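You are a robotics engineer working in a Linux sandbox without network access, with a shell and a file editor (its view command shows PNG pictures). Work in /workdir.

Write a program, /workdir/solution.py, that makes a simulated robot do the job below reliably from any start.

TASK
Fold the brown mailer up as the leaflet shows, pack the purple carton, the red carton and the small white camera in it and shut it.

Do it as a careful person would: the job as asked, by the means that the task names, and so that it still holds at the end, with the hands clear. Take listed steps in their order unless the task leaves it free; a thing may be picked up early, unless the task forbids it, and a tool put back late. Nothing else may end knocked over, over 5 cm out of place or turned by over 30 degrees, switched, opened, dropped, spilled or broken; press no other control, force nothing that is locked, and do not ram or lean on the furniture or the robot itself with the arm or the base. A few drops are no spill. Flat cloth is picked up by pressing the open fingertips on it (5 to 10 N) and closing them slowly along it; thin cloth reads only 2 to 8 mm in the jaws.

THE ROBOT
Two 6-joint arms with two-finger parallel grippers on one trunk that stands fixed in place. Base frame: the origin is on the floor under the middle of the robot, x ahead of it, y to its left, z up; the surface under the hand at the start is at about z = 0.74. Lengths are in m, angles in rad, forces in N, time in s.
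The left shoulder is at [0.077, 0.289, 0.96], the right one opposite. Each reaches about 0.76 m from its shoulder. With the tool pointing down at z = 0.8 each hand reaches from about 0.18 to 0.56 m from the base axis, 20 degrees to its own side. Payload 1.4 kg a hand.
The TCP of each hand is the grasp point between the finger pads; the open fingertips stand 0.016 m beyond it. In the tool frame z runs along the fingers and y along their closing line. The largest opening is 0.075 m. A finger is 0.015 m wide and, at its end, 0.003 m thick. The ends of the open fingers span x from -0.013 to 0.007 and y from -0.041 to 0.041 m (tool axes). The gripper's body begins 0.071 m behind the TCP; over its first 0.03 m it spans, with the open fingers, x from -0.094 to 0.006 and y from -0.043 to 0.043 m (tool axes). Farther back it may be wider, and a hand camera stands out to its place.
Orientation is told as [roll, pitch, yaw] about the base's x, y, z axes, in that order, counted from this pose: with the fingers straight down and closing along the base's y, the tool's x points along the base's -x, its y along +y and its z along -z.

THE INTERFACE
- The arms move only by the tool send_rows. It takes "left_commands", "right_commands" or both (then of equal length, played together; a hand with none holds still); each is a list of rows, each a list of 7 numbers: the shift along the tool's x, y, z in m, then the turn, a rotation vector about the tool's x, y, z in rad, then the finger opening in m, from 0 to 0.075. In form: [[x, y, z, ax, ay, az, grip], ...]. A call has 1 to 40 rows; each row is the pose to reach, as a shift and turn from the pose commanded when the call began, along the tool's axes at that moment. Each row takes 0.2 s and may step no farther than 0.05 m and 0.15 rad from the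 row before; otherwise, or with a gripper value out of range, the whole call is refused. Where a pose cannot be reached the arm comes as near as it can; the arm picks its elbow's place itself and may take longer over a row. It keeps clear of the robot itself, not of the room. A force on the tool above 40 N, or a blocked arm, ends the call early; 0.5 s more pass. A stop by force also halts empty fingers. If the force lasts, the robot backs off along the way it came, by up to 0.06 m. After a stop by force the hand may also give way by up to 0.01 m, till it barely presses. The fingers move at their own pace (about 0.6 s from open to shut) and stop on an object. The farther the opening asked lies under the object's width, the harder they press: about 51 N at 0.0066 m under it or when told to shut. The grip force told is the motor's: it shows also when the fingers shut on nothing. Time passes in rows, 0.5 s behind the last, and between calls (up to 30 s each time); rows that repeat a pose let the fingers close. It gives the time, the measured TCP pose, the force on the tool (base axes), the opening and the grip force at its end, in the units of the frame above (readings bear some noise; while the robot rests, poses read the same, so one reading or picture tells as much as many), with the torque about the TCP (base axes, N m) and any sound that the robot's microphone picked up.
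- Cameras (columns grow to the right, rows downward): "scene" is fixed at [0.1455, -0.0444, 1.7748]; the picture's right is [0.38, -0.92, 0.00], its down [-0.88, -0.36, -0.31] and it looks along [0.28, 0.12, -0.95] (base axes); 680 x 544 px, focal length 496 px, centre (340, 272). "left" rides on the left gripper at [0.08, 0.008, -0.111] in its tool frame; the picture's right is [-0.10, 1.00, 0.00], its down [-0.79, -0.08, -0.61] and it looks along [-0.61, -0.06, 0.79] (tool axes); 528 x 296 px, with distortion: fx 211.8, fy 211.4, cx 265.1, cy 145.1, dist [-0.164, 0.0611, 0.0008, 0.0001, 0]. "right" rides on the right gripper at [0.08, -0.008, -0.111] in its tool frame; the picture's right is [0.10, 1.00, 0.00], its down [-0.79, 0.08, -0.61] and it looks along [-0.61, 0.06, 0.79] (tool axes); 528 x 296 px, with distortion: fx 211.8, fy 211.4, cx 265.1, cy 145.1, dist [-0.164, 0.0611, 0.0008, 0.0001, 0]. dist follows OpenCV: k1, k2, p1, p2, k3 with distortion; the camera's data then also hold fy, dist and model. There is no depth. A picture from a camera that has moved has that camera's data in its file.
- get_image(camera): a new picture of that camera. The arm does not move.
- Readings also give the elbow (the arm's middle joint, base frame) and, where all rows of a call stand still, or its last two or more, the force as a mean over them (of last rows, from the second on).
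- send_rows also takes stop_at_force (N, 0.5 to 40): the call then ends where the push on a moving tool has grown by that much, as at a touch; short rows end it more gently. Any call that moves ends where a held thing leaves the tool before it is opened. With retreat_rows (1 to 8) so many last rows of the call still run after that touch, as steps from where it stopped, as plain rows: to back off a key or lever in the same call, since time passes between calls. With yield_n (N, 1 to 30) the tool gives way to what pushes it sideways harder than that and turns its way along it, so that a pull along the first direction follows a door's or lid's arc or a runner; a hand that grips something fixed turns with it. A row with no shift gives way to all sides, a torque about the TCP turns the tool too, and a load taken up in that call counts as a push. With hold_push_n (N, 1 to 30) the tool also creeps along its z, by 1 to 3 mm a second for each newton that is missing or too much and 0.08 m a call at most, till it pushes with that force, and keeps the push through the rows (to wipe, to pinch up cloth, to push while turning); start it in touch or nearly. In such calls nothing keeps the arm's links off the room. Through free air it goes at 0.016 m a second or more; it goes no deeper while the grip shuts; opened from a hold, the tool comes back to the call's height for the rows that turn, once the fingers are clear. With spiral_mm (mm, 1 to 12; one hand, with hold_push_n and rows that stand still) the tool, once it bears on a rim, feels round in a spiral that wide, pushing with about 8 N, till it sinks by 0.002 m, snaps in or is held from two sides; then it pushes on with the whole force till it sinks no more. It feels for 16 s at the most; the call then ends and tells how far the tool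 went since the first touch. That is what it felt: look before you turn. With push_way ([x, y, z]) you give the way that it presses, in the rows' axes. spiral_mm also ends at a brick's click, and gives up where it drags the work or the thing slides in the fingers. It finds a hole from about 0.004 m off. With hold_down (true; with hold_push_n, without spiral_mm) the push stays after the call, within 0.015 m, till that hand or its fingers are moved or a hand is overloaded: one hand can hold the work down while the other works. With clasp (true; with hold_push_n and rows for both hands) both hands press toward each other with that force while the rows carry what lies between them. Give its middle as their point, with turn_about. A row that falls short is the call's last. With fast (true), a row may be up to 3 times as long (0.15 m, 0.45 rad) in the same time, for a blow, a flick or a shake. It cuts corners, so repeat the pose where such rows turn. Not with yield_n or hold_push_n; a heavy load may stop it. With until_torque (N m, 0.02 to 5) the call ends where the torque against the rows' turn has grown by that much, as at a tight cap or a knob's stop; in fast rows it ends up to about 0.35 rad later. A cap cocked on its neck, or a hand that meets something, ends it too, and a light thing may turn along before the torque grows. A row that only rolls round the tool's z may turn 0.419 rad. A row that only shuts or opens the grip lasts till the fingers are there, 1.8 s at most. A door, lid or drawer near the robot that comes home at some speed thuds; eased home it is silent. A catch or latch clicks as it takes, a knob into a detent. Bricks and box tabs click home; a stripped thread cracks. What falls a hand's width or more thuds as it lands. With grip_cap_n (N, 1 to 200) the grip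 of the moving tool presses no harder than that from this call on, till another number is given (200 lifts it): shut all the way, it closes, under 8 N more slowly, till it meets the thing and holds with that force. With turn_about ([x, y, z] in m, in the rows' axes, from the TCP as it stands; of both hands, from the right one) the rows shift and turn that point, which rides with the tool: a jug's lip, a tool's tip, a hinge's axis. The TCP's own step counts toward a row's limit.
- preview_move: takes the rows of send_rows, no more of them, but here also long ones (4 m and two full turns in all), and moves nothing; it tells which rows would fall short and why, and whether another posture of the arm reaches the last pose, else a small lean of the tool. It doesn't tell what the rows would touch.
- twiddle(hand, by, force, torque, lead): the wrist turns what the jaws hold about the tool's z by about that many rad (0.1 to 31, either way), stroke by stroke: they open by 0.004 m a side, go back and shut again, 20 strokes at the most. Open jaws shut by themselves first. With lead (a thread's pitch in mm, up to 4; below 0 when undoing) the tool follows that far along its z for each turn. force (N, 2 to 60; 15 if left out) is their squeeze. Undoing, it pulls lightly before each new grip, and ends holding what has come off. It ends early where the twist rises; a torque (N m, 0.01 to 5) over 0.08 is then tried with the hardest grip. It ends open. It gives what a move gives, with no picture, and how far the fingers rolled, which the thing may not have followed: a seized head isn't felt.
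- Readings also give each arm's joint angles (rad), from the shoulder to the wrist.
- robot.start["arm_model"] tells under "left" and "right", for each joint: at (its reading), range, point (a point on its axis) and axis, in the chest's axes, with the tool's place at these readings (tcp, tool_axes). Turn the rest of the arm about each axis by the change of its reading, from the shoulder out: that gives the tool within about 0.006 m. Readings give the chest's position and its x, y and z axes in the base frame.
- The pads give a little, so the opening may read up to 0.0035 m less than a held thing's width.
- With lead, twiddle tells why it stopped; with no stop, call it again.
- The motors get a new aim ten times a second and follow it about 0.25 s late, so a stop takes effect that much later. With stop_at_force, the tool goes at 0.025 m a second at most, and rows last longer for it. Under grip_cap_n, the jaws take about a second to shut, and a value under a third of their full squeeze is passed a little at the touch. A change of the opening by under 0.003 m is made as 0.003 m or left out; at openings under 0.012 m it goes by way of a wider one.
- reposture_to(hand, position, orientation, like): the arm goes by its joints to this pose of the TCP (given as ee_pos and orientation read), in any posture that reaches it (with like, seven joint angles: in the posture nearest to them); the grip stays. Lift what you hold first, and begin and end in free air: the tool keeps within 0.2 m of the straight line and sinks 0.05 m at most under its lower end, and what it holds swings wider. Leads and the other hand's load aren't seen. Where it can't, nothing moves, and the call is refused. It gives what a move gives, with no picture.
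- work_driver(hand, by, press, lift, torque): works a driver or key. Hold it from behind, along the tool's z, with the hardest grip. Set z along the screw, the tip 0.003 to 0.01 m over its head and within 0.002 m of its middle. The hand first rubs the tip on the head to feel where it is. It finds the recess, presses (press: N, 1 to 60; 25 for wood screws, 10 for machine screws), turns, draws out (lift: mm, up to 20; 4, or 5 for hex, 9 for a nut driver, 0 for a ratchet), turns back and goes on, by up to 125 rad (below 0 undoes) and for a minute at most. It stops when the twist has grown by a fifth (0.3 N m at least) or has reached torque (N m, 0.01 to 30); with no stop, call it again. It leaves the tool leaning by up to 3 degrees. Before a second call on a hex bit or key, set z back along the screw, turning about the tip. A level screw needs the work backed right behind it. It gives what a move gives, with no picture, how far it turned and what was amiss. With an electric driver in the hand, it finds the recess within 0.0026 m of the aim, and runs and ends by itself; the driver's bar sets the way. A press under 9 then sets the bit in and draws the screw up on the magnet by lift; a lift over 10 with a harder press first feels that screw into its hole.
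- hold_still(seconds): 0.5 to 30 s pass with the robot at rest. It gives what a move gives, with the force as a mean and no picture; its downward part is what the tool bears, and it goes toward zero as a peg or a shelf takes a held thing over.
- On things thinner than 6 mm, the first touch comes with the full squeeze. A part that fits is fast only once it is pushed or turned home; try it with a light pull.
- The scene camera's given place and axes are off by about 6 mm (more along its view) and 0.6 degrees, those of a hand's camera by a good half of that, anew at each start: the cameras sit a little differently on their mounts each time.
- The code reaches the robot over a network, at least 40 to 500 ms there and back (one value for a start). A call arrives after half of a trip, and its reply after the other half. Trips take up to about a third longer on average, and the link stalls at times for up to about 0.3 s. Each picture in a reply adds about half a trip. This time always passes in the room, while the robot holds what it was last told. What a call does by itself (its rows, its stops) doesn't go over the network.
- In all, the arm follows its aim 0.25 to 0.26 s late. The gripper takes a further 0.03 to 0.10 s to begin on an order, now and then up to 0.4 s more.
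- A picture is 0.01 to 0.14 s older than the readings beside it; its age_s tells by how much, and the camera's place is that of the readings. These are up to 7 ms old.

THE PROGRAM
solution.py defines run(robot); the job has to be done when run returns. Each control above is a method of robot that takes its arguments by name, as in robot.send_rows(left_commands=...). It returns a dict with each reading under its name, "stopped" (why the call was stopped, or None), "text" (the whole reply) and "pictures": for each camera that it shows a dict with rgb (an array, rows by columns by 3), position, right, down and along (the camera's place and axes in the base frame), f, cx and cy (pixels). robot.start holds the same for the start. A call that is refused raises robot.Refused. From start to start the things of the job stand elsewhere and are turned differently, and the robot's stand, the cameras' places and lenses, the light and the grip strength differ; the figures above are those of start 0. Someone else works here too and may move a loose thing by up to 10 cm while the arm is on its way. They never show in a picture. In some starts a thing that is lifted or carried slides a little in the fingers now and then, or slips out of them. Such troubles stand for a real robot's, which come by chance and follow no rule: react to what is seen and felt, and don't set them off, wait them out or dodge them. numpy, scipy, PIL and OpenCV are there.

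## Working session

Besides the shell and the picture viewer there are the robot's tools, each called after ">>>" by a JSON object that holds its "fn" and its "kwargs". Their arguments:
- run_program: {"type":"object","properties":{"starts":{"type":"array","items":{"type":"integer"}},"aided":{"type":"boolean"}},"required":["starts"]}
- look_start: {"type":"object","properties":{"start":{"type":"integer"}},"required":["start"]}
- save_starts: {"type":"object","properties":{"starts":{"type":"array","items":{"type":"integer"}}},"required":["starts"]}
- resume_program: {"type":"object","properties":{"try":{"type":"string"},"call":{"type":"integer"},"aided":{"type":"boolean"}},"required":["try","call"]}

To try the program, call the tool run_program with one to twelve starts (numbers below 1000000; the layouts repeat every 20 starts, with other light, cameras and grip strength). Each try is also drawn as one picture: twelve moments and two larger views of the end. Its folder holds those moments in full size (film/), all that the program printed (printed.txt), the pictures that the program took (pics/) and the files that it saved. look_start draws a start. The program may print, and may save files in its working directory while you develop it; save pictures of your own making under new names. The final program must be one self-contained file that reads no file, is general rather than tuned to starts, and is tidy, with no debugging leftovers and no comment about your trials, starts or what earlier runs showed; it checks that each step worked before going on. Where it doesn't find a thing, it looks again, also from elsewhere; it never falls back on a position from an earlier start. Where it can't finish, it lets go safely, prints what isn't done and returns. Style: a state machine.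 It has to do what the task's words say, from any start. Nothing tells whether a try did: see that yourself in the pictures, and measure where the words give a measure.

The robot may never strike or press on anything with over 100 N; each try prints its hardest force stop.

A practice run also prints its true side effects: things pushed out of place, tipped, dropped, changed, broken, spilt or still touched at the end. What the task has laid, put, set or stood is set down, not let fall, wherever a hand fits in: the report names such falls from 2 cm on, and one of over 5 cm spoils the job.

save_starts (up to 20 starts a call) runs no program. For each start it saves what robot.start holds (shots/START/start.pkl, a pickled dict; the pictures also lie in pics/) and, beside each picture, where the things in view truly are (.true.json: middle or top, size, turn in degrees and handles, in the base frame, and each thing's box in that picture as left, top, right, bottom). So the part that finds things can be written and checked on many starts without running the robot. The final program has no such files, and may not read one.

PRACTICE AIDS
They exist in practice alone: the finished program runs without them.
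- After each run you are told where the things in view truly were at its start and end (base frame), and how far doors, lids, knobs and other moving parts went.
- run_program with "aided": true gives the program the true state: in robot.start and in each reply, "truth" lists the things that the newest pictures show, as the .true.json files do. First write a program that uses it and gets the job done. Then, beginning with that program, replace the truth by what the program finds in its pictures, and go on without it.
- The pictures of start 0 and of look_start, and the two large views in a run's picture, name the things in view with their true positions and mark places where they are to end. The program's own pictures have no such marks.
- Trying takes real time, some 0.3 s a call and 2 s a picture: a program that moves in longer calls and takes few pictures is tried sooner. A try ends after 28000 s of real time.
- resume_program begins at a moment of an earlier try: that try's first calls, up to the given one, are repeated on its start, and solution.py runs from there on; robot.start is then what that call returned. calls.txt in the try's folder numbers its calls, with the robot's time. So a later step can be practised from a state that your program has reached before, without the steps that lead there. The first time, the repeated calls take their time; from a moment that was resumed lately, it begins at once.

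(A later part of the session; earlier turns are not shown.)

```bash
cd /workdir && ls && wc -l src/*.py dev/*.py | tail -60
```

```text
__pycache__
dev
keep
pics
runs
shots
solution.py
src
start0
tmp
   113 src/a_base.py
   146 src/b_arms.py
    57 src/c_model.py
   255 src/d_calib.py
    86 src/e_cell.py
   352 src/f_steps.py
    99 src/g_pack.py
   101 src/h_lid.py
   241 src/i_job.py
    92 dev/dbg.py
    17 dev/e1.py
    33 dev/e10.py
    38 dev/e11.py
    17 dev/e12.py
     6 dev/e13.py
    10 dev/e14.py
    10 dev/e15.py
    22 dev/e16.py
    11 dev/e17.py
     7 dev/e18.py
    14 dev/e19.py
    13 dev/e2.py
    10 dev/e20.py
    11 dev/e21.py
    58 dev/e22.py
    21 dev/e23.py
    14 dev/e24.py
    16 dev/e25.py
    12 dev/e26.py
    46 dev/e27.py
    26 dev/e28.py
    20 dev/e29.py
    37 dev/e3.py
    26 dev/e30.py
     1 dev/e31.py
     6 dev/e32.py
    43 dev/e4.py
    22 dev/e5.py
    32 dev/e6.py
     6 dev/e7.py
    24 dev/e8.py
    27 dev/e9.py
    78 dev/fitflat.py
    80 dev/go.py
    14 dev/grasps.py
    16 dev/layouts.py
    28 dev/lib0.py
   118 dev/lib1.py
    33 dev/mailer.py
    28 dev/mont.py
    11 dev/r1.py
     3 dev/r2.py
     9 dev/r3.py
     8 dev/r4.py
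   194 dev/rep.py
    47 dev/st.py
    18 dev/top.py
    18 dev/vis.py
  2901 total
```

```bash
cd /workdir && cat src/a_base.py src/b_arms.py src/c_model.py
```

```text
from collections import Counter
from itertools import product
from typing import NamedTuple, Sequence

import cv2
import numpy as np
from scipy.ndimage import map_coordinates
from scipy.optimize import least_squares
from scipy.spatial.transform import Rotation

DEG = np.pi / 180
MM = 0.001
TABLE = 0.74
SIDES = {"left": 1, "right": -1}
DOWN = np.diag([-1.0, 1.0, -1.0])       # tool axes with the fingers straight down
JOINTS = [0, 1, 3, 4, 5, 6]             # the readings list a dummy joint at index 2


class Trouble(Exception):
    """A step did not work out."""


# ---------------------------------------------------------------- geometry

def rot(vector):
    return cv2.Rodrigues(np.asarray(vector, float))[0]


def rotvec(matrix):
    return Rotation.from_matrix(matrix).as_rotvec()


def rot_z(angle):
    return rot([0, 0, angle])


def unit(vector):
    vector = np.asarray(vector, float)
    return vector / np.linalg.norm(vector)


def pose(position=(0, 0, 0), axes=np.eye(3)):
    matrix = np.eye(4)
    matrix[:3, :3], matrix[:3, 3] = axes, position
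    return matrix


def nudge(six):
    """The pose made of a shift and a rotation vector."""
    return pose(six[:3], rot(six[3:]))


def gap(a, b):
    """Shift and turn from pose a to pose b, in a's axes."""
    return np.r_[a[:3, :3].T @ (b[:3, 3] - a[:3, 3]), rotvec(a[:3, :3].T @ b[:3, :3])]


def inverse(a):
    return pose(-a[:3, :3].T @ a[:3, 3], a[:3, :3].T)


def carry(a, points):
    return np.asarray(points, float) @ a[:3, :3].T + a[:3, 3]


def read_pose(reply, side):
    axes = Rotation.from_euler("xyz", reply[side + "_orientation"]).as_matrix() @ DOWN
    return pose(reply[side + "_ee_pos"], axes)


class Chain:
    """Kinematics of one arm."""

    def __init__(self, model, chest):
        self.at = np.array(model["at"])[JOINTS]
        self.range = np.array(model["range"])[JOINTS]
        self.points = np.array(model["point"])[JOINTS] + chest
        self.axes = np.array([unit(model["axis"][j]) for j in JOINTS])
        u, _, v = np.linalg.svd(np.array(model["tool_axes"]).T)
        self.tool = pose(np.array(model["tcp"]) + chest, u @ v)

    def links(self, q):
        frame, frames = np.eye(4), []
        for point, axis, angle in zip(self.points, self.axes, q - self.at):
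            turn = rot(axis * angle)
            frame = frame @ pose(point - turn @ point, turn)
            frames.append(frame)
        return np.array(frames)

    def forward(self, q):
        return self.links(q)[-1] @ self.tool

    def jacobian(self, q):
        frames = self.links(q)
        tool = frames[-1] @ self.tool
        axes = np.einsum("nij,nj->ni", frames[:, :3, :3], self.axes)
        points = np.einsum("nij,nj->ni", frames[:, :3, :3], self.points) + frames[:, :3, 3]
        return tool, np.vstack([np.cross(axes, tool[:3, 3] - points).T, axes.T])

    def solve(self, target, q):
        """Joint angles for a tool pose, found from q on; None if there are none."""
        q = np.array(q, float)
        for _ in range(60):
            tool, jac = self.jacobian(q)
            error = np.r_[target[:3, 3] - tool[:3, 3], tool[:3, :3] @ gap(tool, target)[3:]]
            if np.linalg.norm(error) < 1e-4:
                return q
            step = np.linalg.solve(jac.T @ jac + 1e-5 * np.eye(6), jac.T @ error)
            q += step * min(1, 0.4 / np.abs(step).max())
        return None

    def margin(self, q):
        return np.minimum(q - self.range[:, 0], self.range[:, 1] - q).min()


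# ---------------------------------------------------------------- arms

FRICTION = np.array([0.005, 0.014, 0.010, 0.008, 0.008, 0.009])     # a motor trails its command by this
PLAY = np.array([0.0026, 0.0005, 0.0007, 0.0019, 0.0024, 0.0017])   # and the joint its motor by this
STIFFNESS = np.array([80, 80, 80, 10, 10, 10]) / 1.1                # of the joints, in N m per rad


class Hand:
    """One arm, with what is known of the errors in its readings and of its friction."""

    def __init__(self, side, start):
        self.side, self.sign = side, SIDES[side]
        self.chain = Chain(start["arm_model"][side], np.array([0, 0, 0.96]))
        self.offset = np.zeros(6)       # true joint angles less their readings
        self.mount = np.zeros(6)        # error of the camera's given place
        self.heading = np.zeros(6)      # the way each joint last moved
        self.grip = 0.075
        self.push = np.zeros(6)         # the force and torque that the tool is told to exert
        self.read(start)
        self.command, self.aim = self.told, self.joints

    def read(self, reply):
        self.told = read_pose(reply, self.side)
        self.joints = np.array(reply[self.side + "_joint angles"])[JOINTS]
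        self.force = np.array(reply[self.side + "_ft_force"])
        self.width = reply[self.side + "_grip_width"]

    def restart(self):
        """The command is now where the hand stands."""
        self.command, self.aim, self.heading, self.push = self.told, self.joints, np.zeros(6), np.zeros(6)

    def bend(self, joints, heading):
        """What play, and the hand's weight on the wrist, add to the motors' angles."""
        frames = self.chain.links(joints)
        weight_at = 0.55 * carry(frames[4], self.chain.points[5]) + 0.45 * carry(frames[5] @ self.chain.tool, [-0.03, 0, -0.1])
        lever = weight_at - carry(frames[3], self.chain.points[3])
        torque = np.cross(lever, [0, 0, -15.0]) @ frames[3, :3, :3] @ self.chain.axes[3]
        return np.array([0, 0, 0, 0.011 * torque, 0, 0]) - PLAY * heading

    def true(self, joints, heading):
        return self.chain.forward(joints + self.bend(joints, heading) + self.offset)

    @property
    def pose(self):
        return self.true(self.joints, self.heading)

    @property
    def goal(self):
        return self.true(self.aim, self.heading)

    def reaches(self, target):
        q = self.chain.solve(target, self.aim)
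        return q is not None and self.chain.margin(q - self.offset) > 0.08 and q[2] > 0.48      # the elbow is not yet straight

    def plan(self, targets):
        """Joint aims and commands for way points; a command leads its aim by the friction and the push."""
        heading, steps = self.heading, []
        before = self.aim + self.bend(self.aim, heading) + self.offset
        for target, opening, push in targets:
            q = self.chain.solve(target, before)
            if q is None or self.chain.margin(q - self.offset) < 0.04:
                raise Trouble(f"the {self.side} hand cannot reach {target[:3, 3].round(3)}")
            heading = np.clip(heading + (q - before) / 0.002, -1, 1)
            aim, before = q - self.offset - self.bend(q, heading), q
            torque = self.chain.jacobian(q)[1].T @ push
            steps.append((aim, heading, self.chain.forward(aim + FRICTION * heading + torque / STIFFNESS), opening, push))
        return steps


class Arms:
    """Moves the hands along true poses in the base frame."""

    def __init__(self, robot):
        self.robot = robot
        self.hands = {side: Hand(side, robot.start) for side in SIDES}
        self.reply = robot.start
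        self.clicks = 0

    def take(self, reply):
        self.reply = reply
        self.clicks += str(reply.get("heard")).count("click")
        for hand in self.hands.values():
            hand.read(reply)
        return reply

    def anchor(self, hand):
        """Make the commanded pose a known one. The hand must be in free air."""
        here = hand.told
        angles = Rotation.from_matrix(here[:3, :3] @ DOWN).as_euler("xyz")
        self.take(self.robot.reposture_to(hand=hand.side, position=here[:3, 3].tolist(), orientation=angles.tolist()))
        hand.restart()
        hand.command = here

    def move(self, paths, speed=0.2, rest=0, tries=3, **options):
        """paths: hand -> list of (pose, opening, push). Returns why the move was stopped, or None."""
        legs = max(len(path) for path in paths.values())
        last = {hand: (hand.goal, hand.grip, hand.push) for hand in paths}
        rows = {hand: [] for hand in paths}
        for leg in range(legs):
            ends = {hand: path[min(leg, len(path) - 1)] for hand, path in paths.items()}
            spans = {hand: gap(last[hand][0], ends[hand][0]) for hand in paths}
            count = max(max(np.linalg.norm(span[:3]) / (0.2 * speed), np.linalg.norm(span[3:]) / min(0.13, 1.5 * speed))
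                        for span in spans.values())
            count = max(count, *(np.linalg.norm(ends[hand][2] - last[hand][2]) / 4 for hand in paths))
            count = max(1, int(np.ceil(count - 0.02)))
            for hand, span in spans.items():
                start, opening, push = last[hand]
                rows[hand] += [(start @ nudge(span * f), opening + f * (ends[hand][1] - opening), push + f * (ends[hand][2] - push))
                               for f in np.arange(1, count + 1) / count]
            last = ends
        plans = self.within_limits({hand: hand.plan(path) for hand, path in rows.items()})
        plans = {hand: plan + plan[-1:] * rest for hand, plan in plans.items()}
        for first in range(0, len(next(iter(plans.values()))), 40):
            commands = {}
            for hand, plan in plans.items():
                part = plan[first:first + 40]
                commands[hand.side + "_commands"] = [[*gap(hand.command, step[2]).tolist(), float(np.clip(step[3], 0, 0.075))]
                                                     for step in part]
                hand.aim, hand.heading, hand.command, hand.grip, hand.push = part[-1]
            reply = self.take(self.robot.send_rows(**commands, **options))
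            stopped = reply["stopped"] or next((f"{key}: {reply[key]}" for key in reply if "out of reach" in key), None)
            if stopped:
                for hand in self.hands.values() if reply["stopped"] else plans:
                    hand.restart()
                if "left the tool" in stopped and tries > 1:       # card that gives way in the jaws is taken for a loss
                    return self.move({hand: path[-1:] for hand, path in paths.items()}, speed, rest, tries - 1, **options)
                return stopped
        return None

    def look(self, camera):
        return View(self.robot.get_image(camera=camera)["pictures"][camera], self.hands.get(camera))

    @staticmethod
    def within_limits(plans):
        """Split the rows that step farther than a row may."""
        result = {hand: [] for hand in plans}
        before = {hand: hand.command for hand in plans}
        for steps in zip(*plans.values()):
            spans = [gap(before[hand], step[2]) for hand, step in zip(plans, steps)]
            count = 1 + int(max(max(np.linalg.norm(s[:3]) / 0.049, np.linalg.norm(s[3:]) / 0.148) for s in spans))
            for hand, (aim, heading, command, *others), span in zip(plans, steps, spans):
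                result[hand] += [(aim, heading, before[hand] @ nudge(span * (i + 1) / count), *others) for i in range(count)]
                before[hand] = command
        return result


# ---------------------------------------------------------------- the mailer

CARD = 2.6      # thickness; the mailer's measures are in mm


def corner(centre, radius, first, last):
    return [(centre[0] + radius * np.cos(a), centre[1] + radius * np.sin(a)) for a in np.radians(np.linspace(first, last, 5))]


def cut_panels():
    """The flat blank: u runs towards the lid, v to the left.

    Each panel has its parent, a point and the axis of its crease, and an outline that starts with the crease.
    """
    panels = {
        "base": (None, (0, 0), (0, 0), [(-61.5, -103.5), (61.5, -103.5), (61.5, 103.5), (-61.5, 103.5)]),
        "front": ("base", (-61.5, 0), (0, 1),
                  [(-61.5, -99.7), (-61.5, 99.7), (-132, 99.7), *corner((-132, 0), 10, 90, -90), (-132, -99.7)]),
        "back": ("base", (61.5, 0), (0, -1), [(61.5, 99.7), (61.5, -99.7), (132.5, -99.7), (132.5, 99.7)]),
        "lid": ("back", (132.5, 0), (0, -1), [(132.5, 92), (132.5, -92), (252, -92), (252, 92)]),
        "tuck": ("lid", (252, 0), (0, -1),
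                 [(252, 88), (252, -88), *corner((297, -68), 20, -90, 0), *corner((297, 68), 20, 0, 90)]),
    }
    for side, sign in SIDES.items():
        for name, parent, crease, outline in [
            ("front ear", "front", 99.7, [(-130.5, 99.7), (-64.5, 99.7), (-64.5, 156), (-116, 156), (-130.5, 130)]),
            ("back ear", "back", 99.7, [(64.5, 99.7), (130.5, 99.7), (130.5, 130), (116, 156), (64.5, 156)]),
            ("outer", "base", 103.5, [(-61.5, 103.5), (61.5, 103.5), (61.5, 174.5), (-61.5, 174.5)]),
            ("top", side + " outer", 174.5, [(-58, 174.5), (58, 174.5), (58, 181.5), (-58, 181.5)]),
            ("inner", side + " top", 181.5, [(-58, 181.5), (58, 181.5), (56, 250), (-56, 250)]),
            ("wing", "lid", 92, [(134, 92), (245, 92), (225, 153), (187, 153), (168, 143), (152, 128), (140, 111)]),
        ]:
            outline = [(u, sign * v) for u, v in outline]
            if sign < 0:
                outline = outline[1::-1] + outline[:1:-1]
            panels[f"{side} {name}"] = (parent, (0, sign * crease), (sign, 0), outline)
    return {name: (parent, np.array([*point, CARD / 2]) * MM, np.array([*axis, 0.0]), np.array(outline) * MM)
            for name, (parent, point, axis, outline) in panels.items()}


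PANELS = cut_panels()


def panel_frames(base, angles):
    """For each panel, the pose that takes it from its place in the flat blank to the base frame."""
    frames = {"base": base}
    for name, (parent, point, axis, _) in PANELS.items():
        if parent:
            turn = rot(axis * angles.get(name, 0.0) * DEG)
            frames[name] = frames[parent] @ pose(point - turn @ point, turn)
    return frames


def on_table(x, y, yaw):
    return pose([x, y, TABLE], rot_z(yaw))
```

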